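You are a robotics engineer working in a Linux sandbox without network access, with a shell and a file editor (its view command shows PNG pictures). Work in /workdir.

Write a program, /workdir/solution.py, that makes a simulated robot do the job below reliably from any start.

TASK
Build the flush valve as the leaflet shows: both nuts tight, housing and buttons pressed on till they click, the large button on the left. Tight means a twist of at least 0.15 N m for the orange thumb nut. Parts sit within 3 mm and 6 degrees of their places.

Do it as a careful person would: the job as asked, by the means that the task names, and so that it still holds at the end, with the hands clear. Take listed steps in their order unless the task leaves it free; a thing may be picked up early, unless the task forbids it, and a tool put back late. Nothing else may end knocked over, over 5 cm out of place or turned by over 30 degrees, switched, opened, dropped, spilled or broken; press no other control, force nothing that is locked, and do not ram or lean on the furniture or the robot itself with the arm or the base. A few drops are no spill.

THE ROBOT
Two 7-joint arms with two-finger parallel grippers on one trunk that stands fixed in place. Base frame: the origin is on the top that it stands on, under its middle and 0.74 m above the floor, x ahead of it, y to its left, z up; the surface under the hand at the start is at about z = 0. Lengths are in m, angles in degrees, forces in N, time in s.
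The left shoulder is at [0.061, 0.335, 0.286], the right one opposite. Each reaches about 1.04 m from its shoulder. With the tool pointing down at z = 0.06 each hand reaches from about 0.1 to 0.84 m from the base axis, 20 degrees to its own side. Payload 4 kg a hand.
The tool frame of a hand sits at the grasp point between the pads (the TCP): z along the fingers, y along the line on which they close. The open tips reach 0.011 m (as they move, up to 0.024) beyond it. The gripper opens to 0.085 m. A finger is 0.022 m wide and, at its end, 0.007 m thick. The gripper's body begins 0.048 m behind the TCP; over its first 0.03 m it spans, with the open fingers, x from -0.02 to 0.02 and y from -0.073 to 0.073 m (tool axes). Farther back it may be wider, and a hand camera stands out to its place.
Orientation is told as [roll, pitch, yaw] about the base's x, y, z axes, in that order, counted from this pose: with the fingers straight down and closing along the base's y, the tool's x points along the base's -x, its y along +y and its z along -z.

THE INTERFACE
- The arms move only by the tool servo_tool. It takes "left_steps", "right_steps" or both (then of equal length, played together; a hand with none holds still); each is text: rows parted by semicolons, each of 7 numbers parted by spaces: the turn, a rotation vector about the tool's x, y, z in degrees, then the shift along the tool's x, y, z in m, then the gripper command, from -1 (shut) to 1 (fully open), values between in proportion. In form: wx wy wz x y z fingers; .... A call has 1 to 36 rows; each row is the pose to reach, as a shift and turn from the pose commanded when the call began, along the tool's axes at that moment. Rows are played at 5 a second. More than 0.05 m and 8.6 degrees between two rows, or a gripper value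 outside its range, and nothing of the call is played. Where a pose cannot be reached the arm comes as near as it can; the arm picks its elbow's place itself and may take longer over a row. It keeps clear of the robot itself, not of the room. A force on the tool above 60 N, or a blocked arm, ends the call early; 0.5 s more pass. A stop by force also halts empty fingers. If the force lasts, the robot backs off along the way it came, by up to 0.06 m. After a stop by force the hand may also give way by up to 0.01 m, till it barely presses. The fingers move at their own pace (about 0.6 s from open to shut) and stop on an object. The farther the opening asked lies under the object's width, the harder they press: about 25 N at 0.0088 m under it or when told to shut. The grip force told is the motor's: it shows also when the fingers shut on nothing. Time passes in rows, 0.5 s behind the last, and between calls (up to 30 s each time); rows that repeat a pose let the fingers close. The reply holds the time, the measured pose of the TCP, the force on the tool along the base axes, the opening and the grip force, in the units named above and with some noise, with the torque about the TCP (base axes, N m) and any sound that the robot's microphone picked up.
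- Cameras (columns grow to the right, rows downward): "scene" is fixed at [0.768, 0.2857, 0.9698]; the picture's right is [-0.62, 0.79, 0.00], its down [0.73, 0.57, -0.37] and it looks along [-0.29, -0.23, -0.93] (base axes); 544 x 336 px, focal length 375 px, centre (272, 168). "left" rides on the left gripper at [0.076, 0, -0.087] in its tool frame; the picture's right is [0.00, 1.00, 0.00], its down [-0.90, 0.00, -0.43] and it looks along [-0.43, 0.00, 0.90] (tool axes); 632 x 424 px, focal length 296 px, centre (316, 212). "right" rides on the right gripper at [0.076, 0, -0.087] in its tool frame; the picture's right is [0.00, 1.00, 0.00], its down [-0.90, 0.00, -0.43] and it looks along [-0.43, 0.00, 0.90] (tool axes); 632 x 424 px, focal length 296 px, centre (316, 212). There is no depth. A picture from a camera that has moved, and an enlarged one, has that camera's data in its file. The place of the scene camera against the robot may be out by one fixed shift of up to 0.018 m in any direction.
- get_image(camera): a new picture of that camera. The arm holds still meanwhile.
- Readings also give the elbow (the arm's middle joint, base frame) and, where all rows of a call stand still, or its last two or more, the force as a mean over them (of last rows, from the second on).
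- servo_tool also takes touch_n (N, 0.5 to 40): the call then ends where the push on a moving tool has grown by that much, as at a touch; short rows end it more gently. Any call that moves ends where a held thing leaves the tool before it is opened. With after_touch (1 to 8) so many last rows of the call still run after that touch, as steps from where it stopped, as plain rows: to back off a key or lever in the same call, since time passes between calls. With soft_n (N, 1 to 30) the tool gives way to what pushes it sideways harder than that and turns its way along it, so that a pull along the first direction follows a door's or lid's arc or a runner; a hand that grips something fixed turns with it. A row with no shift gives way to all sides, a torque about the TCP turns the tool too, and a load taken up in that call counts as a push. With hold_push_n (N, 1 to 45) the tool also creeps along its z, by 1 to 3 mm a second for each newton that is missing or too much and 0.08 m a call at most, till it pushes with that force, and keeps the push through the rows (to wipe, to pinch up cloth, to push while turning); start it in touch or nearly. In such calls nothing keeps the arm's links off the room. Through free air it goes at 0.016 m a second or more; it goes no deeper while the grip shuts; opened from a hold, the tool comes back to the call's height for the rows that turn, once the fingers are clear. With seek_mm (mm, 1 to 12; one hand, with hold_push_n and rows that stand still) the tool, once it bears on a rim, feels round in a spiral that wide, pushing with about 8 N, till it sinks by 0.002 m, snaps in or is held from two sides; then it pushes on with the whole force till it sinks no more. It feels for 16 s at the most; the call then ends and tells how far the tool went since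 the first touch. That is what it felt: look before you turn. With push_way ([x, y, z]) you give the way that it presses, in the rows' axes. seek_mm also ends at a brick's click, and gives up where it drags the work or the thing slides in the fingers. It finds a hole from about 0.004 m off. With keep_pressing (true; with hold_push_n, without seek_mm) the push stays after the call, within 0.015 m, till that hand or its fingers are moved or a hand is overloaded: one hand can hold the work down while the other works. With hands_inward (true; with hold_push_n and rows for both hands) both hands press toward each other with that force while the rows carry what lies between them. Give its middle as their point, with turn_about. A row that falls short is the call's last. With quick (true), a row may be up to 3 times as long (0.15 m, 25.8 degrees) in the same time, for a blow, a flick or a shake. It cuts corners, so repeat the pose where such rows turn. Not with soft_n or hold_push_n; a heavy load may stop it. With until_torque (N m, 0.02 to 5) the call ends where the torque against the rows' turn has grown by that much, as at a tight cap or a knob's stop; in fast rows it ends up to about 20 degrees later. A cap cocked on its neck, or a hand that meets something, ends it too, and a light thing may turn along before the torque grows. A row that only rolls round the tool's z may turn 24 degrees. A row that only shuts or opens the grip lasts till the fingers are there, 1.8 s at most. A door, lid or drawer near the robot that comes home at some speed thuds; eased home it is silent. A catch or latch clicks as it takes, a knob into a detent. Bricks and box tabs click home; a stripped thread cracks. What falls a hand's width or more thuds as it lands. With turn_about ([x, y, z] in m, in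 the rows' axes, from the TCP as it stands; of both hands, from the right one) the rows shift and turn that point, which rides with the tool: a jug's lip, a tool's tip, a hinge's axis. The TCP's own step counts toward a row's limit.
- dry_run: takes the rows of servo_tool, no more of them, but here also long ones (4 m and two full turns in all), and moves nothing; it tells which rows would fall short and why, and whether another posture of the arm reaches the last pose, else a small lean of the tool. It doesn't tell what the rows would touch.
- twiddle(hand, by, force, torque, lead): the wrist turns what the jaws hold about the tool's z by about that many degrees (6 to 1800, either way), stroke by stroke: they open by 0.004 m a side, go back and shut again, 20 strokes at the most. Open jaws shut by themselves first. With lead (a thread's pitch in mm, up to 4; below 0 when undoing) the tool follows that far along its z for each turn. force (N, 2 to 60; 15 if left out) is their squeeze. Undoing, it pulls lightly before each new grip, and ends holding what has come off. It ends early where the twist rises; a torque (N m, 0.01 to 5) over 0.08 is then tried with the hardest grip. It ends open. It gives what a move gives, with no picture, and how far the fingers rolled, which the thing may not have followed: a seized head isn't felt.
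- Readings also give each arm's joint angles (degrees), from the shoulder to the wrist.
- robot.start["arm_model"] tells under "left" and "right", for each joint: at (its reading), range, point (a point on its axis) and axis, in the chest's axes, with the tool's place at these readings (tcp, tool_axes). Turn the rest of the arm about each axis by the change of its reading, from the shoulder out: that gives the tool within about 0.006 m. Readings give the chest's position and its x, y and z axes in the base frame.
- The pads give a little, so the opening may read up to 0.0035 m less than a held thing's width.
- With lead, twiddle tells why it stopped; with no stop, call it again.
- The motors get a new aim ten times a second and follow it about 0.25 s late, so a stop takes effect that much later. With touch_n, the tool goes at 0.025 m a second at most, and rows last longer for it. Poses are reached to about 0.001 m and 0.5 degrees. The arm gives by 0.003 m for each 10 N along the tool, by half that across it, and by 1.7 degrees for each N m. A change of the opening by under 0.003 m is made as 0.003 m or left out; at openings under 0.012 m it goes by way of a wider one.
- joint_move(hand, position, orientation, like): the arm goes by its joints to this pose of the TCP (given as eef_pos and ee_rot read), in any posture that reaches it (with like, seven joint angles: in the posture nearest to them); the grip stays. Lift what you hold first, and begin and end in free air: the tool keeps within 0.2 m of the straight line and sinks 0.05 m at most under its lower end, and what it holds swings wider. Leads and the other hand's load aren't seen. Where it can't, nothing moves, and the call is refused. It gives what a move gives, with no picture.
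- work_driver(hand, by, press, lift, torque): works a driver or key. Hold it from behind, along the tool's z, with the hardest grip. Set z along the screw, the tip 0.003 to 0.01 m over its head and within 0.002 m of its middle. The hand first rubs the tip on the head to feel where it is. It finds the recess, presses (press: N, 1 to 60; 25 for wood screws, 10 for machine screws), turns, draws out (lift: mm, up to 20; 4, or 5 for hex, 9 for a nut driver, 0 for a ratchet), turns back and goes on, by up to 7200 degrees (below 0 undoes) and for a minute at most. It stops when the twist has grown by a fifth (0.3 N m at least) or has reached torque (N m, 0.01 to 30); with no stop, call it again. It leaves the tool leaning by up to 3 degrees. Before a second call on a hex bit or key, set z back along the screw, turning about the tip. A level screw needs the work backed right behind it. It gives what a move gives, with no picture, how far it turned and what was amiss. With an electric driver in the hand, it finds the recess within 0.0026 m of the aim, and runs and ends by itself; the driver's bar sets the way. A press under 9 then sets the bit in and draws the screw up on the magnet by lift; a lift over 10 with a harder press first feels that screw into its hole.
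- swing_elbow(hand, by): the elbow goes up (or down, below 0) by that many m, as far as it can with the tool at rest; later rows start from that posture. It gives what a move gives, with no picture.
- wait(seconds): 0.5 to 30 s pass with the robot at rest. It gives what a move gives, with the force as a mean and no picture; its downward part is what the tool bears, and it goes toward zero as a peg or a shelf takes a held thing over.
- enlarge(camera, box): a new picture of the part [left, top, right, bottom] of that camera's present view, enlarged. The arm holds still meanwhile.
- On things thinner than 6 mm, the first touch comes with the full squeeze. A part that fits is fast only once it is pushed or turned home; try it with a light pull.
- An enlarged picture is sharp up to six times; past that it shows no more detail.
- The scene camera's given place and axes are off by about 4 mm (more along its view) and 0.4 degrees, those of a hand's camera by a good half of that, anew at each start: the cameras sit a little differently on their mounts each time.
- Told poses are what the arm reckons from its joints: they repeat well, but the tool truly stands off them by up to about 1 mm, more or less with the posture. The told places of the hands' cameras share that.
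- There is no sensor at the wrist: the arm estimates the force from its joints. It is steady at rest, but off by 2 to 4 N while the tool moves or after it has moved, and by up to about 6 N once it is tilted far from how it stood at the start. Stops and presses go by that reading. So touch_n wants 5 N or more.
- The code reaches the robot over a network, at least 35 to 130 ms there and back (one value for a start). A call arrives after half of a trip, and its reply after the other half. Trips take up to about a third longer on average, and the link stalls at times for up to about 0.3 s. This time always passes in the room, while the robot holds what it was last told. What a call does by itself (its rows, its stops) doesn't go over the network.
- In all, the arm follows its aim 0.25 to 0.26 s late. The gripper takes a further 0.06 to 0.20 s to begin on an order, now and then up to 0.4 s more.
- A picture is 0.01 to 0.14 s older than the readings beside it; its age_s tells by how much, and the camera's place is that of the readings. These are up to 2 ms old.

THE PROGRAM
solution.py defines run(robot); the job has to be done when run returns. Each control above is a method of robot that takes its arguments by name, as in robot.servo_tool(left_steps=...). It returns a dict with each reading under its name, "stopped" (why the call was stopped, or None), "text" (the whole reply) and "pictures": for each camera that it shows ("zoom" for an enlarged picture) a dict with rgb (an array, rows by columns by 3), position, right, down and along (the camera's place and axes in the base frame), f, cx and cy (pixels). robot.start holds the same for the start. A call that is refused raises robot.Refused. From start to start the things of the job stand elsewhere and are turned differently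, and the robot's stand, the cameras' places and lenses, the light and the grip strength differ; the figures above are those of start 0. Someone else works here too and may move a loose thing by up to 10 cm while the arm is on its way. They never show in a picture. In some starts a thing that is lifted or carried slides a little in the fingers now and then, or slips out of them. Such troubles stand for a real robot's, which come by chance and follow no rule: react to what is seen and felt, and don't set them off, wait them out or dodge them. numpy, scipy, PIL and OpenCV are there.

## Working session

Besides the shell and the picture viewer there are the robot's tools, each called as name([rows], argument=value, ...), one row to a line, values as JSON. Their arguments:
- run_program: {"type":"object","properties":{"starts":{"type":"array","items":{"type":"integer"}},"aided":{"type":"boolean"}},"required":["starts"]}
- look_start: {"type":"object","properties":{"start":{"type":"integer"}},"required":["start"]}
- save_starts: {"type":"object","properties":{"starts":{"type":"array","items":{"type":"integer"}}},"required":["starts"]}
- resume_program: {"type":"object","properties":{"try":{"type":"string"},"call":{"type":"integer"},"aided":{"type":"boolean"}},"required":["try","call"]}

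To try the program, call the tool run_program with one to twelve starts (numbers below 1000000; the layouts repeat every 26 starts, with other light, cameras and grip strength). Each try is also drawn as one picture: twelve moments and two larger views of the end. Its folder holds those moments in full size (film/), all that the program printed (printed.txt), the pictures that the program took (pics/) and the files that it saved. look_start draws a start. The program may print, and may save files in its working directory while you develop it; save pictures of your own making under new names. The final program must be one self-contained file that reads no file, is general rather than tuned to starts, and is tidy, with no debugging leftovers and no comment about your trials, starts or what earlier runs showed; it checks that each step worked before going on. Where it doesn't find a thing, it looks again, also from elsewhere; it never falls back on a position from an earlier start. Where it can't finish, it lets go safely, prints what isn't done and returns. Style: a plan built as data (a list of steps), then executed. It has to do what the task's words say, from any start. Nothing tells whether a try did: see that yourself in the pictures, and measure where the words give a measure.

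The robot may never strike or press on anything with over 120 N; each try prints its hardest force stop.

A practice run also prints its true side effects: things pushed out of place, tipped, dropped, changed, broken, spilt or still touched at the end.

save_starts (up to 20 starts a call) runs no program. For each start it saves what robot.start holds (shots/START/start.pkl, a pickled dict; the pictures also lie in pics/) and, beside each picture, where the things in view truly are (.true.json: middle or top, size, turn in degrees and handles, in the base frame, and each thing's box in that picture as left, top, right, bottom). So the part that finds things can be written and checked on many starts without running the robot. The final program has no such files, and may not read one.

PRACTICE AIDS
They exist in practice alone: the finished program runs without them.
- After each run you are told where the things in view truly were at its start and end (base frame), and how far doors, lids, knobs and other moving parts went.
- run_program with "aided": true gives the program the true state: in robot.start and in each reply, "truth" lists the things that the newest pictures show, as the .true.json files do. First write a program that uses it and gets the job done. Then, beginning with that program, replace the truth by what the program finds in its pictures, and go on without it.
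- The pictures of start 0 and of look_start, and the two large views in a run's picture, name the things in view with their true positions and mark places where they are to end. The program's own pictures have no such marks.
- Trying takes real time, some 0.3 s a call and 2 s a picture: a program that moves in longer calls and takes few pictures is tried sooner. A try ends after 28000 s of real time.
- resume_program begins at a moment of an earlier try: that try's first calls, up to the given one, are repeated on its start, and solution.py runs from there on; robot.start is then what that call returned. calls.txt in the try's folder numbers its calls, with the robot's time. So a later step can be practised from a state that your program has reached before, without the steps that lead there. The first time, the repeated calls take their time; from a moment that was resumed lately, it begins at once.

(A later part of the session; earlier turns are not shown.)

run_program(starts=[52,53,54,55,56,57,58,59], aided=true)

```text
start 52: the program ran to its end; ended at 901 s after 396 calls; force stops 0; side effects: none; picture: runs/022_start52/film.png
truly, at the start (base frame, m): red valve seal middle [0.545, -0.08, 0.022], turned 90.0 degrees; grey overflow tube middle [0.375, -0.08, 0.085], turned 90.0 degrees; large blue float middle [0.46, -0.08, 0.025], turned 90.0 degrees; small green float middle [0.55, 0.205, 0.022], turned 90.0 degrees; yellow guide bridge middle [0.505, -0.197, 0.022], turned 180.0 degrees; black top bridge middle [0.505, 0.34, 0.03], turned 180.0 degrees; white spacer sleeve middle [0.375, -0.16, 0.04], turned 90.0 degrees; white spacer sleeve middle [0.375, -0.225, 0.04], turned 90.0 degrees; orange thumb nut middle [0.475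, 0.2, 0.018], turned 90.0 degrees; orange thumb nut middle [0.475, 0.262, 0.018], turned 90.0 degrees; white button housing middle [0.38, 0.215, 0.024], turned 90.0 degrees; large chrome button middle [0.375, 0.293, 0.021], turned 90.0 degrees; small chrome button middle [0.375, 0.351, 0.021], turned 90.0 degrees; valve seat middle [0.46, 0.065, 0.099], turned 90.0 degrees; flush valve kit board middle [0.46, 0.065, 0.012], turned 90.0 degrees; orange towel middle [0.258, 0.519, 0.023], its own corners [[0.283, 0.564, 0.003], [0.149, 0.635, 0.011], [0.145, 0.569, 0.025], [0.395, 0.508, 0.003]], 26% lying open
truly, at the end (base frame, m): red valve seal middle [0.46, 0.064, 0.054], turned 134.0 degrees; grey overflow tube middle [0.46, 0.066, 0.114], turned 135.0 degrees; large blue float middle [0.461, 0.065, 0.076], turned 75.0 degrees; small green float middle [0.46, 0.066, 0.118], turned 143.0 degrees; yellow guide bridge middle [0.46, 0.065, 0.102], turned -90.0 degrees; black top bridge middle [0.46, 0.066, 0.178], turned -89.0 degrees; white spacer sleeve middle [0.46, 0.009, 0.136], turned 30.0 degrees; white spacer sleeve middle [0.461, 0.121, 0.136], turned 150.0 degrees; orange thumb nut middle [0.46, 0.121, 0.182], turned -82.0 degrees; orange thumb nut middle [0.46, 0.009, 0.182], turned -86.0 degrees; white button housing middle [0.46, 0.066, 0.188], turned 91.0 degrees; large chrome button middle [0.46, 0.053, 0.206], turned 90.0 degrees; small chrome button middle [0.46, 0.082, 0.206], turned 180.0 degrees; bathroom cleaner spray middle [0.387, -0.672, 0.25], turned -8.0 degrees; sanitiser spray middle [0.258, -0.681, 0.25], turned -5.0 degrees; teal work t-shirt middle [0.239, -0.394, 0.046], its own corners (two of the hem, then the upper outer ends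) [[0.196, -0.492, 0.002], [0.214, -0.46, 0.001], [0.279, -0.49, 0.031], [0.264, -0.49, 0.004]], the middle of its top edge [0.261, -0.335, 0.079], 12% lying open
The valve is built.

start 53: the program ran to its end; ended at 1226 s after 618 calls; force stops 0; side effects: none; picture: runs/022_start53/film.png
truly, at the start (base frame, m): red valve seal middle [0.545, -0.18, 0.022], turned 90.0 degrees; grey overflow tube middle [0.375, -0.18, 0.085], turned 90.0 degrees; large blue float middle [0.46, -0.18, 0.025], turned 90.0 degrees; small green float middle [0.55, 0.105, 0.022], turned 90.0 degrees; yellow guide bridge middle [0.505, -0.297, 0.022], turned 180.0 degrees; black top bridge middle [0.505, 0.24, 0.03], turned -180.0 degrees; white spacer sleeve middle [0.375, -0.26, 0.04], turned 90.0 degrees; white spacer sleeve middle [0.375, -0.325, 0.04], turned 90.0 degrees; orange thumb nut middle [0.475, 0.1, 0.018], turned 90.0 degrees; orange thumb nut middle [0.475, 0.162, 0.018], turned 90.0 degrees; white button housing middle [0.38, 0.115, 0.024], turned 90.0 degrees; large chrome button middle [0.375, 0.193, 0.021], turned 90.0 degrees; small chrome button middle [0.375, 0.251, 0.021], turned 90.0 degrees; valve seat middle [0.46, -0.035, 0.099], turned 90.0 degrees; flush valve kit board middle [0.46, -0.035, 0.012], turned 90.0 degrees; valve leaflet middle [0.178, 0.03, 0.133], turned 86.0 degrees
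truly, at the end (base frame, m): red valve seal middle [0.46, -0.035, 0.054], turned 50.0 degrees; grey overflow tube middle [0.461, -0.035, 0.114], turned 135.0 degrees; large blue float middle [0.462, -0.035, 0.076], turned 75.0 degrees; small green float middle [0.462, -0.036, 0.118], turned 84.0 degrees; yellow guide bridge middle [0.46, -0.035, 0.102], turned 90.0 degrees; black top bridge middle [0.461, -0.036, 0.178], turned 90.0 degrees; white spacer sleeve middle [0.46, -0.091, 0.136], turned 30.0 degrees; white spacer sleeve middle [0.46, 0.021, 0.136], turned 30.0 degrees; orange thumb nut middle [0.46, 0.021, 0.182], turned -136.0 degrees; orange thumb nut middle [0.46, -0.091, 0.182], turned -136.0 degrees; white button housing middle [0.461, -0.036, 0.188], turned 90.0 degrees; large chrome button middle [0.461, -0.048, 0.206], turned 91.0 degrees; small chrome button middle [0.461, -0.019, 0.206], turned -159.0 degrees; orange towel middle [0.258, 0.42, 0.023], its own corners [[0.282, 0.464, 0.003], [0.149, 0.535, 0.011], [0.145, 0.469, 0.025], [0.395, 0.408, 0.003]], 26% lying open; teal work t-shirt middle [0.239, -0.494, 0.046], its own corners (two of the hem, then the upper outer ends) [[0.196, -0.592, 0.002], [0.215, -0.56, 0.001], [0.279, -0.59, 0.031], [0.264, -0.59, 0.004]], the middle of its top edge [0.261, -0.435, 0.079], 12% lying open; bathroom cleaner spray middle [0.387, -0.772, 0.25], turned -8.0 degrees
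Trying again: the small float is not where it was.
Trying again: the part slipped out of the fingers.
Trying again: the nut does not come tight.
Trying again: the nut does not come tight.
Trying again: the button housing does not click.
Trying again: the button housing does not click.
Trying again: the button housing does not click.
Trying again: the button housing does not click.
Trying again: the button housing does not click.
The valve is built.

start 54: the program ran to its end; ended at 946 s after 431 calls; force stops 0; side effects: none; picture: runs/022_start54/film.png
truly, at the start (base frame, m): red valve seal middle [0.545, -0.18, 0.022], turned 90.0 degrees; grey overflow tube middle [0.375, -0.18, 0.085], turned 90.0 degrees; large blue float middle [0.46, -0.18, 0.025], turned 90.0 degrees; small green float middle [0.55, 0.105, 0.022], turned 90.0 degrees; yellow guide bridge middle [0.505, -0.297, 0.022], turned 180.0 degrees; black top bridge middle [0.505, 0.24, 0.03], turned 180.0 degrees; white spacer sleeve middle [0.375, -0.26, 0.04], turned 90.0 degrees; white spacer sleeve middle [0.375, -0.325, 0.04], turned 90.0 degrees; orange thumb nut middle [0.475, 0.1, 0.018], turned 90.0 degrees; orange thumb nut middle [0.475, 0.162, 0.018], turned 90.0 degrees; white button housing middle [0.38, 0.115, 0.024], turned 90.0 degrees; large chrome button middle [0.375, 0.193, 0.021], turned 90.0 degrees; small chrome button middle [0.375, 0.251, 0.021], turned 90.0 degrees; valve seat middle [0.46, -0.035, 0.099], turned 90.0 degrees; valve leaflet middle [0.194, -0.033, 0.133], turned 88.0 degrees; flush valve kit board middle [0.46, -0.035, 0.012], turned 90.0 degrees
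truly, at the end (base frame, m): red valve seal middle [0.46, -0.035, 0.054], turned 55.0 degrees; grey overflow tube middle [0.461, -0.035, 0.114], turned 135.0 degrees; large blue float middle [0.46, -0.035, 0.076], turned 75.0 degrees; small green float middle [0.461, -0.035, 0.118], turned 37.0 degrees; yellow guide bridge middle [0.46, -0.035, 0.102], turned 91.0 degrees; black top bridge middle [0.461, -0.036, 0.178], turned -90.0 degrees; white spacer sleeve middle [0.461, -0.091, 0.136], turned 45.0 degrees; orange thumb nut middle [0.46, 0.021, 0.182], turned -129.0 degrees; orange thumb nut middle [0.46, -0.091, 0.182], turned -80.0 degrees; white button housing middle [0.461, -0.036, 0.188], turned 90.0 degrees; large chrome button middle [0.461, -0.048, 0.206], turned 90.0 degrees; small chrome button middle [0.461, -0.019, 0.206], turned 0.0 degrees; orange towel middle [0.258, 0.419, 0.023], its own corners [[0.282, 0.464, 0.003], [0.149, 0.535, 0.011], [0.145, 0.469, 0.025], [0.395, 0.408, 0.003]], 26% lying open; teal work t-shirt middle [0.239, -0.494, 0.046], its own corners (two of the hem, then the upper outer ends) [[0.196, -0.592, 0.002], [0.214, -0.56, 0.001], [0.279, -0.59, 0.031], [0.264, -0.59, 0.004]], the middle of its top edge [0.261, -0.435, 0.079], 12% lying open; bathroom cleaner spray middle [0.387, -0.772, 0.25], turned -8.0 degrees; sanitiser spray middle [0.258, -0.781, 0.25], turned -5.0 degrees
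Trying again: the button housing does not click.
The valve is built.

start 55: the program ran to its end; ended at 941 s after 463 calls; force stops 0; side effects: none; picture: runs/022_start55/film.png
truly, at the start (base frame, m): red valve seal middle [0.545, -0.18, 0.022], turned 90.0 degrees; grey overflow tube middle [0.375, -0.18, 0.085], turned 90.0 degrees; large blue float middle [0.46, -0.18, 0.025], turned 90.0 degrees; small green float middle [0.55, 0.105, 0.022], turned 90.0 degrees; yellow guide bridge middle [0.505, -0.297, 0.022], turned 180.0 degrees; black top bridge middle [0.505, 0.24, 0.03], turned 180.0 degrees; white spacer sleeve middle [0.375, -0.26, 0.04], turned 90.0 degrees; white spacer sleeve middle [0.375, -0.325, 0.04], turned 90.0 degrees; orange thumb nut middle [0.475, 0.1, 0.018], turned 90.0 degrees; orange thumb nut middle [0.475, 0.162, 0.018], turned 90.0 degrees; white button housing middle [0.38, 0.115, 0.024], turned 90.0 degrees; large chrome button middle [0.375, 0.193, 0.021], turned 90.0 degrees; small chrome button middle [0.375, 0.251, 0.021], turned 90.0 degrees; valve seat middle [0.46, -0.035, 0.099], turned 90.0 degrees; flush valve kit board middle [0.46, -0.035, 0.012], turned 90.0 degrees; valve leaflet middle [0.179, -0.043, 0.133], turned 95.0 degrees
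truly, at the end (base frame, m): red valve seal middle [0.46, -0.035, 0.054], turned 45.0 degrees; grey overflow tube middle [0.46, -0.035, 0.114], turned 135.0 degrees; large blue float middle [0.46, -0.035, 0.076], turned 75.0 degrees; small green float middle [0.46, -0.034, 0.118], turned 76.0 degrees; yellow guide bridge middle [0.46, -0.036, 0.102], turned 90.0 degrees; black top bridge middle [0.461, -0.036, 0.178], turned 90.0 degrees; white spacer sleeve middle [0.46, -0.091, 0.136], turned 150.0 degrees; white spacer sleeve middle [0.46, 0.021, 0.136], turned 30.0 degrees; orange thumb nut middle [0.46, 0.021, 0.182], turned -132.0 degrees; orange thumb nut middle [0.46, -0.091, 0.182], turned -81.0 degrees; white button housing middle [0.461, -0.036, 0.188], turned 90.0 degrees; large chrome button middle [0.461, -0.048, 0.206], turned 90.0 degrees; small chrome button middle [0.461, -0.019, 0.206], turned 180.0 degrees; orange towel middle [0.258, 0.419, 0.023], its own corners [[0.282, 0.464, 0.003], [0.149, 0.535, 0.011], [0.145, 0.469, 0.025], [0.395, 0.408, 0.003]], 26% lying open; teal work t-shirt middle [0.239, -0.494, 0.046], its own corners (two of the hem, then the upper outer ends) [[0.196, -0.592, 0.002], [0.214, -0.56, 0.001], [0.279, -0.59, 0.031], [0.264, -0.59, 0.004]], the middle of its top edge [0.261, -0.435, 0.079], 12% lying open; bathroom cleaner spray middle [0.387, -0.772, 0.25], turned -8.0 degrees
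Trying again: the small float is not where it was.
Trying again: the button housing does not click.
Trying again: the button housing does not click.
The valve is built.

start 56: the program ran to its end; ended at 888 s after 409 calls; force stops 0; side effects: none; picture: runs/022_start56/film.png
truly, at the start (base frame, m): red valve seal middle [0.545, -0.08, 0.022], turned 90.0 degrees; grey overflow tube middle [0.375, -0.08, 0.085], turned 90.0 degrees; large blue float middle [0.46, -0.08, 0.025], turned 90.0 degrees; small green float middle [0.55, 0.205, 0.022], turned 90.0 degrees; yellow guide bridge middle [0.505, -0.197, 0.022], turned 180.0 degrees; black top bridge middle [0.505, 0.34, 0.03], turned -180.0 degrees; white spacer sleeve middle [0.375, -0.16, 0.04], turned 90.0 degrees; white spacer sleeve middle [0.375, -0.225, 0.04], turned 90.0 degrees; orange thumb nut middle [0.475, 0.2, 0.018], turned 90.0 degrees; orange thumb nut middle [0.475, 0.262, 0.018], turned 90.0 degrees; white button housing middle [0.38, 0.215, 0.024], turned 90.0 degrees; large chrome button middle [0.375, 0.293, 0.021], turned 90.0 degrees; small chrome button middle [0.375, 0.351, 0.021], turned 90.0 degrees; valve seat middle [0.46, 0.065, 0.099], turned 90.0 degrees; flush valve kit board middle [0.46, 0.065, 0.012], turned 90.0 degrees; valve leaflet middle [0.167, -0.023, 0.133], turned 92.0 degrees
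truly, at the end (base frame, m): red valve seal middle [0.46, 0.065, 0.054], turned 45.0 degrees; grey overflow tube middle [0.46, 0.066, 0.114], turned 51.0 degrees; large blue float middle [0.461, 0.065, 0.076], turned 120.0 degrees; small green float middle [0.461, 0.065, 0.118], turned 38.0 degrees; yellow guide bridge middle [0.46, 0.066, 0.102], turned 90.0 degrees; black top bridge middle [0.46, 0.065, 0.178], turned -90.0 degrees; white spacer sleeve middle [0.461, 0.009, 0.136], turned 38.0 degrees; orange thumb nut middle [0.46, 0.121, 0.182], turned -132.0 degrees; orange thumb nut middle [0.46, 0.009, 0.182], turned -85.0 degrees; white button housing middle [0.46, 0.065, 0.188], turned 90.0 degrees; large chrome button middle [0.46, 0.052, 0.206], turned 90.0 degrees; small chrome button middle [0.461, 0.081, 0.206], turned 180.0 degrees; bathroom cleaner spray middle [0.387, -0.672, 0.25], turned -8.0 degrees; sanitiser spray middle [0.258, -0.681, 0.25], turned -5.0 degrees; teal work t-shirt middle [0.239, -0.394, 0.046], its own corners (two of the hem, then the upper outer ends) [[0.196, -0.492, 0.002], [0.215, -0.46, 0.001], [0.279, -0.49, 0.031], [0.264, -0.49, 0.004]], the middle of its top edge [0.261, -0.335, 0.079], 12% lying open; floor cleaner spray middle [0.394, -0.766, 0.25], turned -5.0 degrees
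Trying again: the large float is not where it was.
The valve is built.

start 57: the program ran to its end; ended at 529 s after 378 calls; force stops 0; side effects: fv nut0 on the floor; picture: runs/022_start57/film.png
truly, at the start (base frame, m): red valve seal middle [0.545, -0.18, 0.022], turned 90.0 degrees; grey overflow tube middle [0.375, -0.18, 0.085], turned 90.0 degrees; large blue float middle [0.46, -0.18, 0.025], turned 90.0 degrees; small green float middle [0.55, 0.105, 0.022], turned 90.0 degrees; yellow guide bridge middle [0.505, -0.297, 0.022], turned 180.0 degrees; black top bridge middle [0.505, 0.24, 0.03], turned 180.0 degrees; white spacer sleeve middle [0.375, -0.26, 0.04], turned 90.0 degrees; white spacer sleeve middle [0.375, -0.325, 0.04], turned 90.0 degrees; orange thumb nut middle [0.475, 0.1, 0.018], turned 90.0 degrees; orange thumb nut middle [0.475, 0.162, 0.018], turned 90.0 degrees; white button housing middle [0.38, 0.115, 0.024], turned 90.0 degrees; large chrome button middle [0.375, 0.193, 0.021], turned 90.0 degrees; small chrome button middle [0.375, 0.251, 0.021], turned 90.0 degrees; valve seat middle [0.46, -0.035, 0.099], turned 90.0 degrees; valve leaflet middle [0.178, 0.056, 0.133], turned 94.0 degrees; flush valve kit board middle [0.46, -0.035, 0.012], turned 90.0 degrees
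truly, at the end (base frame, m): red valve seal middle [0.46, -0.035, 0.054], turned 45.0 degrees; grey overflow tube middle [0.46, -0.035, 0.114], turned 45.0 degrees; large blue float middle [0.46, -0.034, 0.076], turned 75.0 degrees; small green float middle [0.46, -0.035, 0.118], turned 38.0 degrees; yellow guide bridge middle [0.46, -0.035, 0.102], turned -90.0 degrees; black top bridge middle [0.46, -0.034, 0.178], turned -91.0 degrees; white spacer sleeve middle [0.46, -0.091, 0.136], turned 150.0 degrees; orange thumb nut middle [0.475, 0.162, 0.018], turned 90.0 degrees; white button housing middle [0.38, 0.115, 0.024], turned 90.0 degrees; large chrome button middle [0.375, 0.193, 0.021], turned 90.0 degrees; small chrome button middle [0.375, 0.251, 0.021], turned 90.0 degrees; orange towel middle [0.258, 0.419, 0.023], its own corners [[0.282, 0.464, 0.003], [0.149, 0.535, 0.011], [0.145, 0.469, 0.025], [0.395, 0.408, 0.003]], 26% lying open; teal work t-shirt middle [0.239, -0.494, 0.046], its own corners (two of the hem, then the upper outer ends) [[0.196, -0.592, 0.002], [0.214, -0.56, 0.001], [0.279, -0.59, 0.031], [0.264, -0.59, 0.004]], the middle of its top edge [0.261, -0.435, 0.079], 12% lying open; bathroom cleaner spray middle [0.387, -0.772, 0.25], turned -8.0 degrees; sanitiser spray middle [0.258, -0.781, 0.25], turned -5.0 degrees
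Trying again: the nut does not come tight.
Trying again: the thumb nut is not where it was.
Trying again: the thumb nut is not where it was.
Trying again: the thumb nut is not where it was.
Trying again: the thumb nut is not where it was.
Trying again: the thumb nut is not where it was.
Stopped: the thumb nut could not be fitted. Not fitted: thumb nut, thumb nut, button housing, large button, small button.

start 58: the program ran to its end; ended at 281 s after 202 calls; force stops 0; side effects: none; picture: runs/022_start58/film.png
truly, at the start (base frame, m): red valve seal middle [0.545, -0.18, 0.022], turned 90.0 degrees; grey overflow tube middle [0.375, -0.18, 0.085], turned 90.0 degrees; large blue float middle [0.46, -0.18, 0.025], turned 90.0 degrees; small green float middle [0.55, 0.105, 0.022], turned 90.0 degrees; yellow guide bridge middle [0.505, -0.297, 0.022], turned 180.0 degrees; black top bridge middle [0.505, 0.24, 0.03], turned 180.0 degrees; white spacer sleeve middle [0.375, -0.26, 0.04], turned 90.0 degrees; white spacer sleeve middle [0.375, -0.325, 0.04], turned 90.0 degrees; orange thumb nut middle [0.475, 0.1, 0.018], turned 90.0 degrees; orange thumb nut middle [0.475, 0.162, 0.018], turned 90.0 degrees; white button housing middle [0.38, 0.115, 0.024], turned 90.0 degrees; large chrome button middle [0.375, 0.193, 0.021], turned 90.0 degrees; small chrome button middle [0.375, 0.251, 0.021], turned 90.0 degrees; valve seat middle [0.46, -0.035, 0.099], turned 90.0 degrees; valve leaflet middle [0.174, 0.035, 0.133], turned 90.0 degrees; flush valve kit board middle [0.46, -0.035, 0.012], turned 90.0 degrees
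truly, at the end (base frame, m): red valve seal middle [0.46, -0.035, 0.054], turned 45.0 degrees; grey overflow tube middle [0.46, -0.035, 0.114], turned 51.0 degrees; large blue float middle [0.46, -0.034, 0.076], turned 74.0 degrees; small green float middle [0.55, 0.105, 0.022], turned 90.0 degrees; yellow guide bridge middle [0.452, -0.139, 0.025], turned 145.0 degrees; black top bridge middle [0.505, 0.24, 0.03], turned 180.0 degrees; white spacer sleeve middle [0.375, -0.26, 0.04], turned 90.0 degrees; white spacer sleeve middle [0.375, -0.325, 0.04], turned 90.0 degrees; orange thumb nut middle [0.475, 0.1, 0.018], turned 90.0 degrees; orange thumb nut middle [0.475, 0.162, 0.018], turned 90.0 degrees; white button housing middle [0.38, 0.115, 0.024], turned 90.0 degrees; large chrome button middle [0.375, 0.193, 0.021], turned 90.0 degrees; small chrome button middle [0.375, 0.251, 0.021], turned 90.0 degrees; orange towel middle [0.258, 0.419, 0.023], its own corners [[0.282, 0.464, 0.003], [0.149, 0.535, 0.011], [0.145, 0.469, 0.025], [0.395, 0.408, 0.003]], 26% lying open; teal work t-shirt middle [0.239, -0.494, 0.046], its own corners (two of the hem, then the upper outer ends) [[0.196, -0.592, 0.002], [0.214, -0.56, 0.001], [0.279, -0.59, 0.031], [0.264, -0.59, 0.004]], the middle of its top edge [0.261, -0.435, 0.079], 12% lying open; bathroom cleaner spray middle [0.387, -0.772, 0.25], turned -8.0 degrees
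Trying again: the part slipped out of the fingers.
Trying again: the guide bridge is not where it was.
Trying again: the guide bridge is not where it was.
Trying again: the guide bridge is not where it was.
Trying again: the fingers met something at the guide bridge.
Trying again: the part slipped out of the fingers.
Stopped: the guide bridge could not be fitted. Not fitted: guide bridge, spacer sleeve, spacer sleeve, small float, top bridge, thumb nut, thumb nut, button housing, large button, small button.

start 59: the program ran to its end; ended at 940 s after 434 calls; force stops 0; side effects: none; picture: runs/022_start59/film.png
truly, at the start (base frame, m): red valve seal middle [0.545, -0.18, 0.022], turned 90.0 degrees; grey overflow tube middle [0.375, -0.18, 0.085], turned 90.0 degrees; large blue float middle [0.46, -0.18, 0.025], turned 90.0 degrees; small green float middle [0.55, 0.105, 0.022], turned 90.0 degrees; yellow guide bridge middle [0.505, -0.297, 0.022], turned 180.0 degrees; black top bridge middle [0.505, 0.24, 0.03], turned 180.0 degrees; white spacer sleeve middle [0.375, -0.26, 0.04], turned 90.0 degrees; white spacer sleeve middle [0.375, -0.325, 0.04], turned 90.0 degrees; orange thumb nut middle [0.475, 0.1, 0.018], turned 90.0 degrees; orange thumb nut middle [0.475, 0.162, 0.018], turned 90.0 degrees; white button housing middle [0.38, 0.115, 0.024], turned 90.0 degrees; large chrome button middle [0.375, 0.193, 0.021], turned 90.0 degrees; small chrome button middle [0.375, 0.251, 0.021], turned 90.0 degrees; valve seat middle [0.46, -0.035, 0.099], turned 90.0 degrees; flush valve kit board middle [0.46, -0.035, 0.012], turned 90.0 degrees; valve leaflet middle [0.183, 0.013, 0.133], turned 94.0 degrees
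truly, at the end (base frame, m): red valve seal middle [0.46, -0.035, 0.054], turned 46.0 degrees; grey overflow tube middle [0.461, -0.035, 0.114], turned 135.0 degrees; large blue float middle [0.46, -0.035, 0.076], turned 75.0 degrees; small green float middle [0.46, -0.035, 0.118], turned 38.0 degrees; yellow guide bridge middle [0.46, -0.034, 0.102], turned 90.0 degrees; black top bridge middle [0.46, -0.035, 0.178], turned 91.0 degrees; white spacer sleeve middle [0.46, -0.091, 0.136], turned 30.0 degrees; orange thumb nut middle [0.46, 0.021, 0.182], turned -132.0 degrees; orange thumb nut middle [0.46, -0.091, 0.182], turned -85.0 degrees; white button housing middle [0.46, -0.035, 0.188], turned 90.0 degrees; large chrome button middle [0.46, -0.047, 0.206], turned 90.0 degrees; small chrome button middle [0.46, -0.018, 0.206], turned -180.0 degrees; orange towel middle [0.258, 0.419, 0.023], its own corners [[0.282, 0.464, 0.003], [0.149, 0.535, 0.011], [0.145, 0.469, 0.025], [0.395, 0.408, 0.003]], 26% lying open; teal work t-shirt middle [0.239, -0.494, 0.046], its own corners (two of the hem, then the upper outer ends) [[0.196, -0.592, 0.002], [0.214, -0.56, 0.001], [0.279, -0.59, 0.031], [0.264, -0.59, 0.004]], the middle of its top edge [0.261, -0.435, 0.079], 12% lying open; bathroom cleaner spray middle [0.387, -0.772, 0.25], turned -8.0 degrees; sanitiser spray middle [0.258, -0.781, 0.25], turned -5.0 degrees
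Trying again: the seal does not sit at its place.
Trying again: the button housing does not click.
The valve is built.
```

```bash
cd /workdir && for s in 52 54; do echo == $s; awk '/DONE top bridge/{f=1} f' runs/022_start$s/log.txt | grep -v " see \| seat " | cut -c1-175 | head -72; done
```

```text
== 52
370 #251 DONE top bridge
378 #258      servo_tool 10 [473.4 200.8  37.8] F [0.4 0.4 0.5]   
380 #260   grip thumb nut yaw -60 [ -0.2  -0.3 -27.2]
381 #262   load thumb nut moved [ 0.7 -1.   0. ] 0.3 true [ 1.3  0.5 -0.1] 1 w 26.9
386 #268   load thumb nut moved [ 0.8 -1.3 -0. ] 0.2 true [ 1.3 -0.3 -0.1] 1 w 26.9
388 #269   lined yaw -60 [458.8 121.1] off [-0.1  0.5]
389 #270      servo_tool 7 [459.3 122.2 209.7] F [-1.   1.1  2.7]   
389 #270   lower thumb nut to 172.0 got 172.5 False
390 #271      servo_tool 6 [459.3 122.2 209.7] F [-0.2  0.9  2.9] the force on the tool changed   
390 #271   lower thumb nut to 164.0 got 172.5 True
455 #272      twiddle left 1800 15 0.28 1.25 [460.  121.  204.9] F [ 2.  -0.2  1.4]  {'fingers rolled': 1030.0, 'strokes': 6} time: 454.6 left_eef_pos: [0.46, 0.121, 0.2049] l
527 #274      twiddle left 1800 15 0.28 1.25 [460.  121.6 201.2] F [-1.1 -0.6  0.4]  {'fingers rolled': 950.0, 'strokes': 6} time: 526.9 left_eef_pos: [0.46, 0.1216, 0.2012] l
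577 #276      twiddle left 1800 15 0.28 1.25 [459.8 121.3 200.1] F [ 0.4 -0.3  2.8] the twist at the wrist rose to {'fingers rolled': 361.0, 'strokes': 5} time: 576.9 left_eef
583 #282   inspect thumb nut [ 1.1 -0.1 -0.7 -0.5  0.4  0. ]
583 #282 DONE thumb nut
591 #289      servo_tool 10 [473.9 263.   37.6] F [0.7 1.  1.7]   
593 #291   grip thumb nut yaw -180 [  0.2   0.2 -28.3]
594 #293   load thumb nut moved [ 0.2 -0.7 -0. ] 0.1 true [-1.7  0.   0.9] 1 w 26.9
600 #299   load thumb nut moved [ 0.6 -0.7 -0.1] 0.1 true [-1.1  0.6  0.9] 1 w 26.9
601 #300   lined yaw -180 [459.4  10. ] off [ 0.1 -0.2]
602 #301      servo_tool 7 [459.2   9.5 209. ] F [-0.2  1.  -1.4]   
602 #301   lower thumb nut to 172.0 got 170.6 False
604 #302      servo_tool 6 [459.2   9.5 209. ] F [0.1 1.  0.3] the force on the tool changed   
604 #302   lower thumb nut to 164.0 got 170.6 True
667 #303      twiddle left 1800 15 0.28 1.25 [460.2   9.3 205.7] F [0.1 0.2 0.8]  {'fingers rolled': 960.0, 'strokes': 6} time: 667.4 left_eef_pos: [0.4602, 0.0093, 0.2057] le
739 #305      twiddle left 1800 15 0.28 1.25 [460.3   9.  203.3] F [-0.5  1.1  2.7]  {'fingers rolled': 900.0, 'strokes': 6} time: 739.2 left_eef_pos: [0.4603, 0.009, 0.2033] 
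792 #307      twiddle left 1800 15 0.28 1.25 [460.3   9.4 201.3] F [-0.3  0.9  1.6] the twist at the wrist rose to {'fingers rolled': 475.0, 'strokes': 5} time: 791.9 left_eef
800 #313   inspect thumb nut [-0.4 -0.1 -0.5  0.   1.5 -0. ]
800 #313 DONE thumb nut
808 #320      servo_tool 10 [379.5 215.3  48.2] F [-2.6  0.5  1.1]   
810 #322   grip button housing yaw -90 [ -0.2  -0.3 -38.1]
811 #324   load button housing moved [ 0.3 -0.6 -0.3] 0.1 true [0.9 0.4 0. ] 0 w 46.1
818 #330   load button housing moved [ 0.6 -1.2 -0.3] 0.1 true [ 0.9 -0.2  0.1] 0 w 46.1
819 #331   lined yaw -90 [459.1  65.8] off [-0.4 -0.1]
821 #332      servo_tool 7 [460.2  66.4 221.6] F [-0.9  1.2  0.6]   
821 #332   lower button housing to 173.0 got 173.1 False
822 #333      servo_tool 14 [460.5  66.1 212.8] F [-3.8  1.5 13. ]   
822 #333   lower button housing to 158.0 got 164.3 False
823 #334      servo_tool 14 [460.   66.6 211.9] F [-4.6  2.8 14.2]  {'heard': 'snap'} 
823 #334   lower button housing to 158.0 got 163.4 False
833 #341   inspect button housing [ 0.5 -0.8 -0.5 -0.8  0.1 -0.1]
833 #341 DONE button housing
841 #348      servo_tool 10 [373.4 294.5  42.8] F [-1.3  1.6  1.6]   
842 #350   grip large button yaw -180 [  0.    0.6 -34.5]
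844 #352   load large button moved [ 0.8 -0.6  0.1] 0.0 true [-1.8  0.4  1.8] 0 w 24.0
850 #358   load large button moved [ 0.8 -0.6  0.2] 0.1 true [-0.9  0.5  2.6] 0 w 24.0
852 #359   lined yaw -180 [459.9  54.1] off [0.3 0.1]
853 #360      servo_tool 7 [460.2  53.4 233.4] F [-2.   1.8  6.3]   
853 #360   lower large button to 187.0 got 189.0 False
854 #361      servo_tool 14 [459.5  53.4 226.9] F [-4.3  1.   8.9]  {'heard': 'snap'} 
854 #361   lower large button to 179.0 got 182.5 False
863 #368   inspect large button [-0.2  0.5 -1.   0.4 -0.4  0. ]
863 #368 DONE large button
873 #375      servo_tool 10 [374.  351.6  45. ] F [0.4 0.6 2.8]   
875 #377   grip small button yaw -180 [  0.7   0.2 -35.9]
876 #379   load small button moved [ 0.8 -0.9 -0. ] 0.2 true [-1.4 -0.4  2. ] 0 w 16.8
885 #385   load small button moved [ 0.2 -1.4 -0. ] 0.2 true [-0.7  0.6  1.9] 0 w 16.8
886 #386   lined yaw -90 [458.8  82.7] off [ 0.1 -0.4]
887 #387      servo_tool 7 [459.9  82.7 232.4] F [-0.3  0.1  2.7]   
887 #387   lower small button to 187.0 got 186.5 False
888 #388      servo_tool 14 [459.8  82.2 229.3] F [-2.6 -0.6  9.3]  {'heard': 'snap'} 
888 #388   lower small button to 179.0 got 183.4 False
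899 #395   inspect small button [ 0.6 -0.4 -0.7  0.4 -0.3  0. ]
899 #395 DONE small button
== 54
356 #251 DONE top bridge
362 #258      servo_tool 10 [474.3 100.2  36.9] F [-0.4 -1.3  1.1]   
364 #260   grip thumb nut yaw -135 [ -0.2   0.3 -26.9]
365 #262   load thumb nut moved [ 0.4 -0.  -0. ] 0.2 true [0.1 0.8 0.2] 1 w 25.8
371 #268   load thumb nut moved [ 3.6 -0.2  0.1] 0.1 true [ 0.6 -0.2  3.8] 0 w 25.8
373 #270   lined yaw -180 [459.7  20.7] off [ 0.1 -0.7]
374 #271      servo_tool 7 [463.2  20.  211.8] F [-0.6 -0.9  4.3]   
374 #271   lower thumb nut to 172.0 got 175.0 False
375 #272      servo_tool 6 [463.2  20.  211.8] F [-1.1 -0.5  6.1]   
375 #272   lower thumb nut to 172.0 got 175.0 False
381 #273      servo_tool 9 3 [459.8  21.  205.2] F [-1.1 -2.5  1.9] it sank and bears again, or is {'the left tool went since the first touch': [-0.0033, 0.0011, -0.0064]} tim
382 #274      servo_tool 6 [459.8  21.  205.2] F [-1.2 -2.4  1.4] the force on the tool changed   
382 #274   lower thumb nut to 164.0 got 168.4 True
445 #275      twiddle left 1800 15 0.28 1.25 [460.   21.5 202.6] F [ 0.  -2.  -0.7]  {'fingers rolled': 960.0, 'strokes': 6} time: 445.3 left_eef_pos: [0.46, 0.0215, 0.2026] l
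518 #277      twiddle left 1800 15 0.28 1.25 [459.8  21.4 199.7] F [-0.1 -2.4 -0.5]  {'fingers rolled': 900.0, 'strokes': 6} time: 518.0 left_eef_pos: [0.4598, 0.0214, 0.1997]
570 #279      twiddle left 1800 15 0.28 1.25 [459.6  20.8 199.9] F [-0.2 -2.  -0.4] the twist at the wrist rose to {'fingers rolled': 450.0, 'strokes': 5} time: 570.2 left_eef
578 #285   inspect thumb nut [ 0.9  0.7 -0.5  0.8  0.4  0. ]
578 #285 DONE thumb nut
586 #292      servo_tool 10 [474.3 162.8  38.1] F [-1.7 -2.4  0.2]   
588 #294   grip thumb nut yaw 180 [ -0.4   0.6 -27.8]
589 #296   load thumb nut moved [ 0.2  0.2 -0. ] 0.0 true [ 0.1 -0.2  0.2] 3 w 27.2
597 #302   load thumb nut moved [ 0.4  0.1 -0. ] 0.0 true [-0.4 -0.4  1. ] 1 w 26.5
599 #303   lined yaw 180 [460.  -90.6] off [-0.3 -0. ]
600 #304      servo_tool 7 [459.4 -90.8 209.4] F [-0.1 -0.8 -0.9]   
600 #304   lower thumb nut to 172.0 got 171.6 False
601 #305      servo_tool 6 [459.4 -90.7 209.4] F [ 0.  -0.3 -0.7] the force on the tool changed   
601 #305   lower thumb nut to 164.0 got 171.6 True
664 #306      twiddle left 1800 15 0.28 1.25 [460.1 -91.2 206.6] F [-2.6 -0.9 -1.2]  {'fingers rolled': 950.0, 'strokes': 6} time: 664.2 left_eef_pos: [0.4601, -0.0912, 0.2066
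737 #308      twiddle left 1800 15 0.28 1.25 [459.5 -90.3 203.4] F [-1.1 -2.4 -1. ]  {'fingers rolled': 900.0, 'strokes': 6} time: 736.6 left_eef_pos: [0.4595, -0.0903, 0.2034
790 #310      twiddle left 1800 15 0.28 1.25 [459.6 -92.  202.1] F [-1.3 -0.8 -1.5] the twist at the wrist rose to {'fingers rolled': 476.0, 'strokes': 5} time: 789.5 left_eef
799 #316   inspect thumb nut [-0.5  0.3 -0.3  0.2 -0.6 -0. ]
799 #316 DONE thumb nut
807 #323      servo_tool 10 [379.7 115.1  47.7] F [-0.2 -1.5 -0.4]   
809 #325   grip button housing yaw -90 [  0.    0.2 -37.9]
811 #327   load button housing moved [-0.2 -0.1  0.2] 0.2 true [-0.   0.1  0.2] 0 w 45.9
817 #333   load button housing moved [-0.3 -0.   0. ] 0.2 true [0.3 0.1 0.2] 0 w 45.9
819 #335   lined yaw -90 [460.7 -35.2] off [-0.1 -0.8]
820 #336      servo_tool 7 [460.9 -35.5 220.5] F [-0.2 -0.9 -1.2]   
820 #336   lower button housing to 173.0 got 172.6 False
821 #337      servo_tool 14 [461.4 -35.8 212.5] F [-3.4  1.1  9.3]   
821 #337   lower button housing to 158.0 got 164.6 False
822 #338      servo_tool 14 [461.5 -35.9 212.3] F [-4.   1.8 12.5]   
822 #338   lower button housing to 158.0 got 164.4 False
822 #338   ! fit Setback('the button housing does not click')
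833 #341      servo_tool 7 [570.5   4.9 101.8] F [-1.  -0.8 -1.9]   
837 #342      servo_tool 7 [569.6   5.7  47.5] F [-0.4 -4.1  0.8] the force on the tool changed   
837 #342   lower button housing to -5.0 got -0.4 True
855 #353      servo_tool 10 [569.5   5.5  47.7] F [-0.3 -1.2  1.1]   
857 #355   grip button housing yaw 90 [  0.3   0.1 -38.2]
858 #357   load button housing moved [ 0.1  0.5 -0. ] 0.2 true [ 0.2  0.4 -0.1] 0 w 45.9
864 #363   load button housing moved [0.1 0.3 0. ] 0.3 true [ 0.3 -0.1  0.2] 0 w 45.9
865 #364   lined yaw 90 [460.6 -35.6] off [0.  0.2]
866 #365      servo_tool 7 [460.7 -35.9 221.6] F [-0.7 -2.4 -0.2]   
866 #365   lower button housing to 173.0 got 173.5 False
868 #366      servo_tool 14 [460.9 -36.2 212.9] F [-1.5  0.9  8.2]   
868 #366   lower button housing to 158.0 got 164.8 False
868 #367      servo_tool 14 [461.  -35.7 211.8] F [-2.   2.4 11.2]  {'heard': 'snap'} 
868 #367   lower button housing to 158.0 got 163.7 False
878 #375   inspect button housing [ 0.3 -0.3 -0.2 -0.2  0.   0. ]
878 #375 DONE button housing
889 #382      servo_tool 10 [374.4 193.1  45.8] F [-0.3 -2.2 -1.7]   
890 #384   grip large button yaw 180 [  0.   -0.5 -36.1]
891 #386   load large button moved [ 0.2  0.  -0.2] 0.1 true [-0.4 -0.1  0.3] 0 w 24.1
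897 #392   load large button moved [ 0.2  0.2 -0.3] 0.2 true [-0.  -0.   0.6] 0 w 24.1
899 #393   lined yaw 180 [461.  -47.9] off [ 0.5 -0.4]
900 #394      servo_tool 7 [461.3 -47.7 232.8] F [-1.3 -2.4  1.8]   
900 #394   lower large button to 187.0 got 186.4 False
901 #395      servo_tool 14 [460.7 -48.  230.9] F [-4.1  0.1  9.3]  {'heard': 'snap'} 
901 #395   lower large button to 179.0 got 184.5 False
909 #402   inspect large button [-0.   0.  -0.2 -0.3  0.1  0. ]
909 #402 DONE large button
920 #409      servo_tool 10 [374.6 251.4  45.4] F [-1.4 -1.2 -0.4]   
```

```bash
cd /workdir && for s in 57; do echo == $s; awk '/DONE top bridge/{f=1} f' runs/022_start$s/log.txt | cut -c1-195 | head -50; done; echo; grep -h " load " runs/022_*/log.txt | python3 -c "
import sys,re,numpy as np
for l in sys.stdin:
    m=re.findall(r'\[(.*?)\]',l)
    if len(m)<2: continue
    a,b=[np.array(x.split(),float) for x in m[:2]]
    if abs(b).max()>2.0 or abs(a-b).max()>2.0: print(l.strip())
"
```

```text
== 57
332 #250 DONE top bridge
333 #252     see thumb nut True 0.48 at [474.  100.4  10. ] tilt 0.0 err [-1.   0.4  0. ] truetilt 0
336 #255     see thumb nut True 0.73 at [474.2 100.1  10. ] tilt 0.0 err [-0.8  0.1  0. ] truetilt 0
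338 #257      servo_tool 10 [474.5 100.   37.7] F [ 1.2 -0.6  1.4]   
338 #258     see thumb nut True 0.70 at [474.5 100.2  10.2] tilt 0.0 err [-0.5  0.2  0.2] truetilt 0
339 #259   grip thumb nut yaw -143 [  0.1  -0.1 -27.5]
340 #261     see thumb nut True 0.61 at [474.1  99.9  35.2] tilt 0.1 err [-0.9 -0.1 -0.8] truetilt 2
340 #261   load thumb nut moved [ 0.2  0.2 -0. ] 0.1 true [-0.6  0.7  0.8] 2 w 26.9
344 #264     seat True 0.88 [459.5 -34.4  10. ] 90.06
346 #267     see thumb nut True 0.66 at [454.7  22.2 200.3] tilt 4.7 err [-5.6  0.3 -5.7] truetilt 2
346 #267   load thumb nut moved [ 4.7 -0.1 -5.8] 4.6 true [-0.9  0.2 -0.1] 2 w 26.9
346 #267     seat True 0.83 [459.5 -34.5  10. ] 90.07
347 #268   lined yaw 180 [459.4  21.5] off [0.3 0.2]
348 #269      servo_tool 7 [461.8  21.7 216.1] F [2.1 0.6 1.3]   
348 #269   lower thumb nut to 172.0 got 172.5 False
349 #270      servo_tool 6 [462.   21.9 215.7] F [2.2 1.2 0. ] the force on the tool changed   
349 #270   lower thumb nut to 164.0 got 172.1 True
372 #271      twiddle left 1800 15 0.28 1.25 [465.2  21.8 217.2] F [ 3.2 -0.5  0.9] the grip shut on nothing {'fingers rolled': 240.0, 'strokes': 2} time: 372.1 left_eef_pos: [0.4652, 0.0218, 0.2
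395 #273      twiddle left 1800 15 0.28 1.25 [457.9  22.7 213.5] F [ 1.4  0.2 -0.3] the grip shut on nothing {'heard': 'thud, thud, thud', 'fingers rolled': 180.0, 'strokes': 2} time: 395.0 left_
398 #275      twiddle left 1800 15 0.28 1.25 [459.6  21.4 213.4] F [ 1.   0.6 -0.8] the jaws are shut, and hold no {'fingers rolled': 0.0, 'strokes': 0} time: 397.8 left_eef_pos: [0.4596, 0.0214,
401 #277      twiddle left 1800 15 0.28 1.25 [459.8  21.5 213.9] F [ 1.7 -0.4 -1.2] the jaws are shut, and hold no {'fingers rolled': 0.0, 'strokes': 0} time: 400.6 left_eef_pos: [0.4598, 0.0215,
403 #279      twiddle left 1800 15 0.28 1.25 [459.8  21.4 213.9] F [ 1.7 -0.5 -1.2] the jaws are shut, and hold no {'fingers rolled': 0.0, 'strokes': 0} time: 403.4 left_eef_pos: [0.4598, 0.0214,
406 #281      twiddle left 1800 15 0.28 1.25 [458.5  21.6 213.5] F [ 2.7 -0.9 -0.6] the jaws are shut, and hold no {'fingers rolled': 0.0, 'strokes': 0} time: 406.3 left_eef_pos: [0.4585, 0.0216,
407 #282   ! fit Setback('the nut does not come tight')
413 #288     see thumb nut False 0.22 at [458.9  21.4 169.4] tilt 0.2 err [ -16.1 -140.6  159.4] truetilt 0
413 #288     see thumb nut False 0.13 at [462.5  22.2 177.3] tilt 0.6 err [ -12.5 -139.8  167.3] truetilt 0
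413 #288     see thumb nut False 0.12 at [456.5  18.7 199.2] tilt 0.3 err [ -18.5 -143.3  189.2] truetilt 0
413 #288   inspect thumb nut None
416 #292     see thumb nut False 0.25 at [274.7 -25.5  10. ] tilt 0.0 err [-200.3 -187.5   -0. ] truetilt 0
422 #297     see thumb nut True 0.30 at [ 258.3 -124.    10. ] tilt 0.0 err [-216.7 -286.     0. ] truetilt 0
425 #299   ! fit Setback('the thumb nut is not where it was')
429 #304     see thumb nut False 0.27 at [250.  119.9  10. ] tilt 0.0 err [-225.   -42.1    0. ] truetilt 0
434 #308     see thumb nut False 0.27 at [ 260.8 -125.6   10. ] tilt 0.0 err [-214.2 -287.6   -0. ] truetilt 0
437 #312     see thumb nut False 0.28 at [274.6 -27.1  10. ] tilt 0.0 err [-200.4 -189.1    0. ] truetilt 0
446 #317     see thumb nut False 0.26 at [273.6 -53.6  10. ] tilt 0.0 err [-201.4 -215.6    0. ] truetilt 0
452 #322     see thumb nut True 0.32 at [272.8 -52.1  10. ] tilt 0.0 err [-202.2 -214.1   -0. ] truetilt 0
455 #324     see thumb nut False 0.28 at [269.8 -51.5   9.9] tilt 0.0 err [-205.2 -213.5   -0.1] truetilt 0
455 #324   ! fit Setback('the thumb nut is not where it was')
460 #329     see thumb nut False 0.28 at [249.3 112.8  10. ] tilt 0.0 err [-225.7  -49.2    0. ] truetilt 0
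466 #333     see thumb nut False 0.28 at [260.6 113.2  10. ] tilt 0.0 err [-214.4  -48.8   -0. ] truetilt 0
469 #337     see thumb nut False 0.30 at [273.2 -27.1  10. ] tilt 0.0 err [-201.8 -189.1    0. ] truetilt 0
478 #342     see thumb nut False 0.26 at [273.8 -54.   10. ] tilt 0.0 err [-201.2 -216.    -0. ] truetilt 0
485 #347     see thumb nut False 0.28 at [ 255.7 -123.8   10. ] tilt 0.0 err [-219.3 -285.8    0. ] truetilt 0
489 #351     see thumb nut True 0.35 at [268.1 -51.4  10. ] tilt 0.0 err [-206.9 -213.4    0. ] truetilt 0
493 #353     see thumb nut False 0.29 at [269.6 -51.4  10.1] tilt 0.0 err [-205.4 -213.4    0.1] truetilt 0
493 #353   ! fit Setback('the thumb nut is not where it was')
498 #358     see thumb nut True 0.31 at [250.1 113.3  10. ] tilt 0.0 err [-224.9  -48.7    0. ] truetilt 0
506 #361   ! fit Setback('the thumb nut is not where it was')
511 #366     see thumb nut False 0.21 at [251.  111.9  10. ] tilt 0.0 err [-224.   -50.1    0. ] truetilt 0
518 #371     see thumb nut False 0.30 at [ 258.4 -124.3   10. ] tilt 0.0 err [-216.6 -286.3    0. ] truetilt 0

844 #352   load large button moved [ 0.8 -0.6  0.1] 0.0 true [-1.8  0.4  1.8] 0 w 24.0
850 #358   load large button moved [ 0.8 -0.6  0.2] 0.1 true [-0.9  0.5  2.6] 0 w 24.0
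876 #379   load small button moved [ 0.8 -0.9 -0. ] 0.2 true [-1.4 -0.4  2. ] 0 w 16.8
121 #72   load overflow tube moved [ 1.   0.2 -8.6] 0.8 true [ 0.1  0.1 -8.6] 0 w 28.8
127 #78   load overflow tube moved [ 0.9  0.2 -8.4] 0.7 true [ 0.2  0.4 -7.8] 0 w 28.8
371 #268   load thumb nut moved [ 3.6 -0.2  0.1] 0.1 true [ 0.6 -0.2  3.8] 0 w 25.8
341 #253   load top bridge moved [  0.1   0.1 -12.5] 0.4 true [  0.3   0.8 -11.2] 0 w 38.0
346 #267   load thumb nut moved [ 4.7 -0.1 -5.8] 4.6 true [-0.9  0.2 -0.1] 2 w 26.9
586 #300   load thumb nut moved [0.5 1.  0. ] 0.0 true [-1.8  0.6  2.6] 4 w 27.7
594 #306   load thumb nut moved [0.8 0.8 0. ] 0.0 true [-1.3  0.5  2.5] 4 w 27.7
888 #391   load large button moved [ 0.9  0.6 -0. ] 0.2 true [-1.   0.   2.3] 1 w 24.2
894 #396   load large button moved [ 0.6  0.4 -0. ] 0.2 true [-1.2 -0.3  2.3] 1 w 24.2
```

```bash
cd /workdir && grep -l "moved \[  0.1   0.1 -12.5\|0.2 -8.6" runs/022*/log.txt; grep -h -B4 -A9 "left the tool" runs/022_start53/log.txt | cut -c1-150; echo; grep -h -B3 -A32 "left the tool" runs/022_start58/log.txt | cut -c1-150 | head -64; grep -h -B2 -A8 "0.1 -12.5" runs/022*/log.txt | cut -c1-150
```

```text
runs/022_start53/log.txt
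runs/022_start56/log.txt
292 #217     see small float True 0.82 at [552.8 167.7   8.7] tilt 0.0 err [-1.2 -0.3 -1.3] truetilt 0
294 #218   grip small float yaw 127 [  0.   -0.6 -36. ]
295 #220     see small float True 0.86 at [551.7 167.7  32.4] tilt 0.2 err [-1.2 -0.3 -1.6] truetilt 0
295 #220   load small float moved [0.2 0.2 0.1] 0.1 true [-0.4 -0.9  1.7] 0 w 43.2
297 #221      servo_tool [552.2 167.7 163.7] F [-0.7 -2.  -0.3] the held thing left the tool;   
297 #221   ! line_up Setback('the part slipped out of the fingers')
297 #221   ! fit Setback('the part slipped out of the fingers')
302 #227     see small float True 0.87 at [553.4 167.   10. ] tilt 0.0 err [-1.6 -1.  -0. ] truetilt 0
305 #229     see small float True 0.92 at [553.3 167.2   9.3] tilt 0.0 err [-1.7 -0.8 -0.7] truetilt 0
308 #232     see small float True 0.87 at [553.5 167.6   9.3] tilt 0.0 err [-1.5 -0.4 -0.7] truetilt 0
311 #234      servo_tool 10 [553.1 167.6  44.6] F [ 0.  -0.2  1.3]   
311 #235     see small float True 0.83 at [553.2 167.5   9.3] tilt 0.0 err [-1.8 -0.5 -0.7] truetilt 0
312 #236   grip small float yaw 127 [ -0.5  -0.  -35.4]
314 #238     see small float True 0.87 at [553.2 166.1  33.1] tilt 0.1 err [-1.8 -0.9 -0.9] truetilt 0

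189 #124   grip guide bridge yaw -180 [ -0.7  -0.6 -20.8]
190 #126     see guide bridge True 0.95 at [ 505.6 -298.    43.1] tilt 0.4 err [0.6 0.1 0.1] truetilt 0
190 #126   load guide bridge moved [ 0.  0. -0.] 0.0 true [ 0.6  0.1 -0.1] 0 w 44.1
194 #128      servo_tool [ 444.2 -103.   235. ] F [-0.2 -0.9 -0.7] the held thing left the tool;  {'heard': 'thud'} 
194 #128   ! line_up Setback('the part slipped out of the fingers')
194 #128   ! fit Setback('the part slipped out of the fingers')
201 #134     see guide bridge True 0.60 at [ 451.1 -139.7   18. ] tilt 0.0 err [ 0.1 -0.7 -3. ] truetilt 10
205 #136     see guide bridge True 0.78 at [ 451.8 -139.7   17.3] tilt 0.0 err [ 0.8 -0.7 -3.7] truetilt 10
208 #139     see guide bridge True 0.51 at [ 451.5 -139.6   17.3] tilt 0.0 err [ 0.5 -0.6 -3.7] truetilt 10
210 #141      servo_tool 10 [ 453.7 -138.5   41.9] F [-1.5  0.1  6.2]   
210 #142     see guide bridge False 0.43 at [ 451.8 -140.    17.7] tilt 0.0 err [ 0.8 -1.  -3.3] truetilt 10
210 #142   ! fit Setback('the guide bridge is not where it was')
217 #148     see guide bridge True 0.61 at [ 451.4 -139.5   18. ] tilt 0.0 err [ 0.4 -0.5 -3. ] truetilt 10
220 #150     see guide bridge True 0.75 at [ 451.8 -139.6   16.8] tilt 0.0 err [ 0.8 -0.6 -4.2] truetilt 10
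223 #153     see guide bridge True 0.48 at [ 451.5 -139.7   16.8] tilt 0.0 err [ 0.5 -0.7 -4.2] truetilt 10
225 #155      servo_tool 10 [ 453.3 -138.3   40.3] F [-0.5  0.4  8.3]   
225 #156     see guide bridge False 0.43 at [ 451.7 -139.6   17.1] tilt 0.0 err [ 0.7 -0.6 -3.9] truetilt 10
225 #156   ! fit Setback('the guide bridge is not where it was')
232 #162     see guide bridge True 0.60 at [ 451.2 -139.5   18. ] tilt 0.0 err [ 0.2 -0.5 -3. ] truetilt 10
235 #164     see guide bridge True 0.79 at [ 451.8 -139.8   17.2] tilt 0.0 err [ 0.8 -0.8 -3.8] truetilt 10
238 #167     see guide bridge True 0.53 at [ 451.  -139.7   17.2] tilt 0.0 err [ 0.  -0.7 -3.8] truetilt 10
240 #169      servo_tool 10 [ 453.3 -138.5   41.1] F [-0.5  1.3  8. ]   
240 #170     see guide bridge False 0.44 at [ 451.5 -140.4   17.8] tilt 0.0 err [ 0.5 -1.4 -3.2] truetilt 10
240 #170   ! fit Setback('the guide bridge is not where it was')
247 #176     see guide bridge True 0.63 at [ 451.  -139.9   18. ] tilt 0.0 err [-0.  -0.9 -3. ] truetilt 10
250 #178     see guide bridge True 0.77 at [ 451.7 -139.8   17. ] tilt 0.0 err [ 0.7 -0.8 -4. ] truetilt 10
254 #181     see guide bridge True 0.50 at [ 451.4 -139.8   17. ] tilt 0.0 err [ 0.4 -0.8 -4. ] truetilt 10
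256 #183      servo_tool 10 [ 454.5 -137.5   53.9] F [ 0.  -2.3  0.6] the force on the tool changed   
256 #183   ! fit Setback('the fingers met something at the guide bridge')
262 #189     see guide bridge True 0.62 at [ 451.  -139.6   18. ] tilt 0.0 err [ 0.  -0.6 -3. ] truetilt 10
266 #191     see guide bridge True 0.75 at [ 451.5 -139.8   17.5] tilt 0.0 err [ 0.5 -0.8 -3.5] truetilt 10
270 #194     see guide bridge True 0.51 at [ 451.  -140.2   17.5] tilt 0.0 err [ 0.  -1.2 -3.5] truetilt 10
273 #196      servo_tool 10 [ 453.2 -138.6   41.7] F [-1.   0.3  5.7]   
273 #197     see guide bridge True 0.46 at [ 451.4 -140.1   17.6] tilt 0.0 err [ 0.4 -1.1 -3.4] truetilt 10
275 #198   grip guide bridge yaw 144 [  0.6   7.4 -27.1]
276 #199      servo_tool [ 451.5 -139.7   63.3] F [-0.6  0.3 -0.3] the held thing left the tool;   
276 #199   ! fit Setback('the part slipped out of the fingers')
338 #250     seat True 0.74 [459.5  64.4  10. ] 90.03
341 #253     see top bridge True 0.72 at [459.3  64.1 192.7] tilt 0.1 err [-0.7  0.2 -1.3] truetilt 0
341 #253   load top bridge moved [  0.1   0.1 -12.5] 0.4 true [  0.3   0.8 -11.2] 0 w 38.0
341 #253     seat True 0.73 [459.5  64.3  10. ] 89.96
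343 #255   lined yaw -90 [459.5  64.3] off [ 0.2 -0.5]
344 #256      servo_tool 7 [459.5  64.8 212. ] F [-0.9 -1.8  0. ]   
344 #256   lower top bridge to 168.0 got 168.1 False
346 #257      servo_tool 8 [460.   64.7 199.1] F [ 0.8 -0.8  2.1] the force on the tool changed   
346 #257   lower top bridge to 151.0 got 155.2 True
356 #264     see top bridge True 0.81 at [459.4  64.3 165.3] tilt 0.7 err [-0.8 -0.7 -0.7] truetilt 0
356 #264   inspect top bridge [-0.   0.1 -0.7 -0.7 -0.1 -0.3]
```

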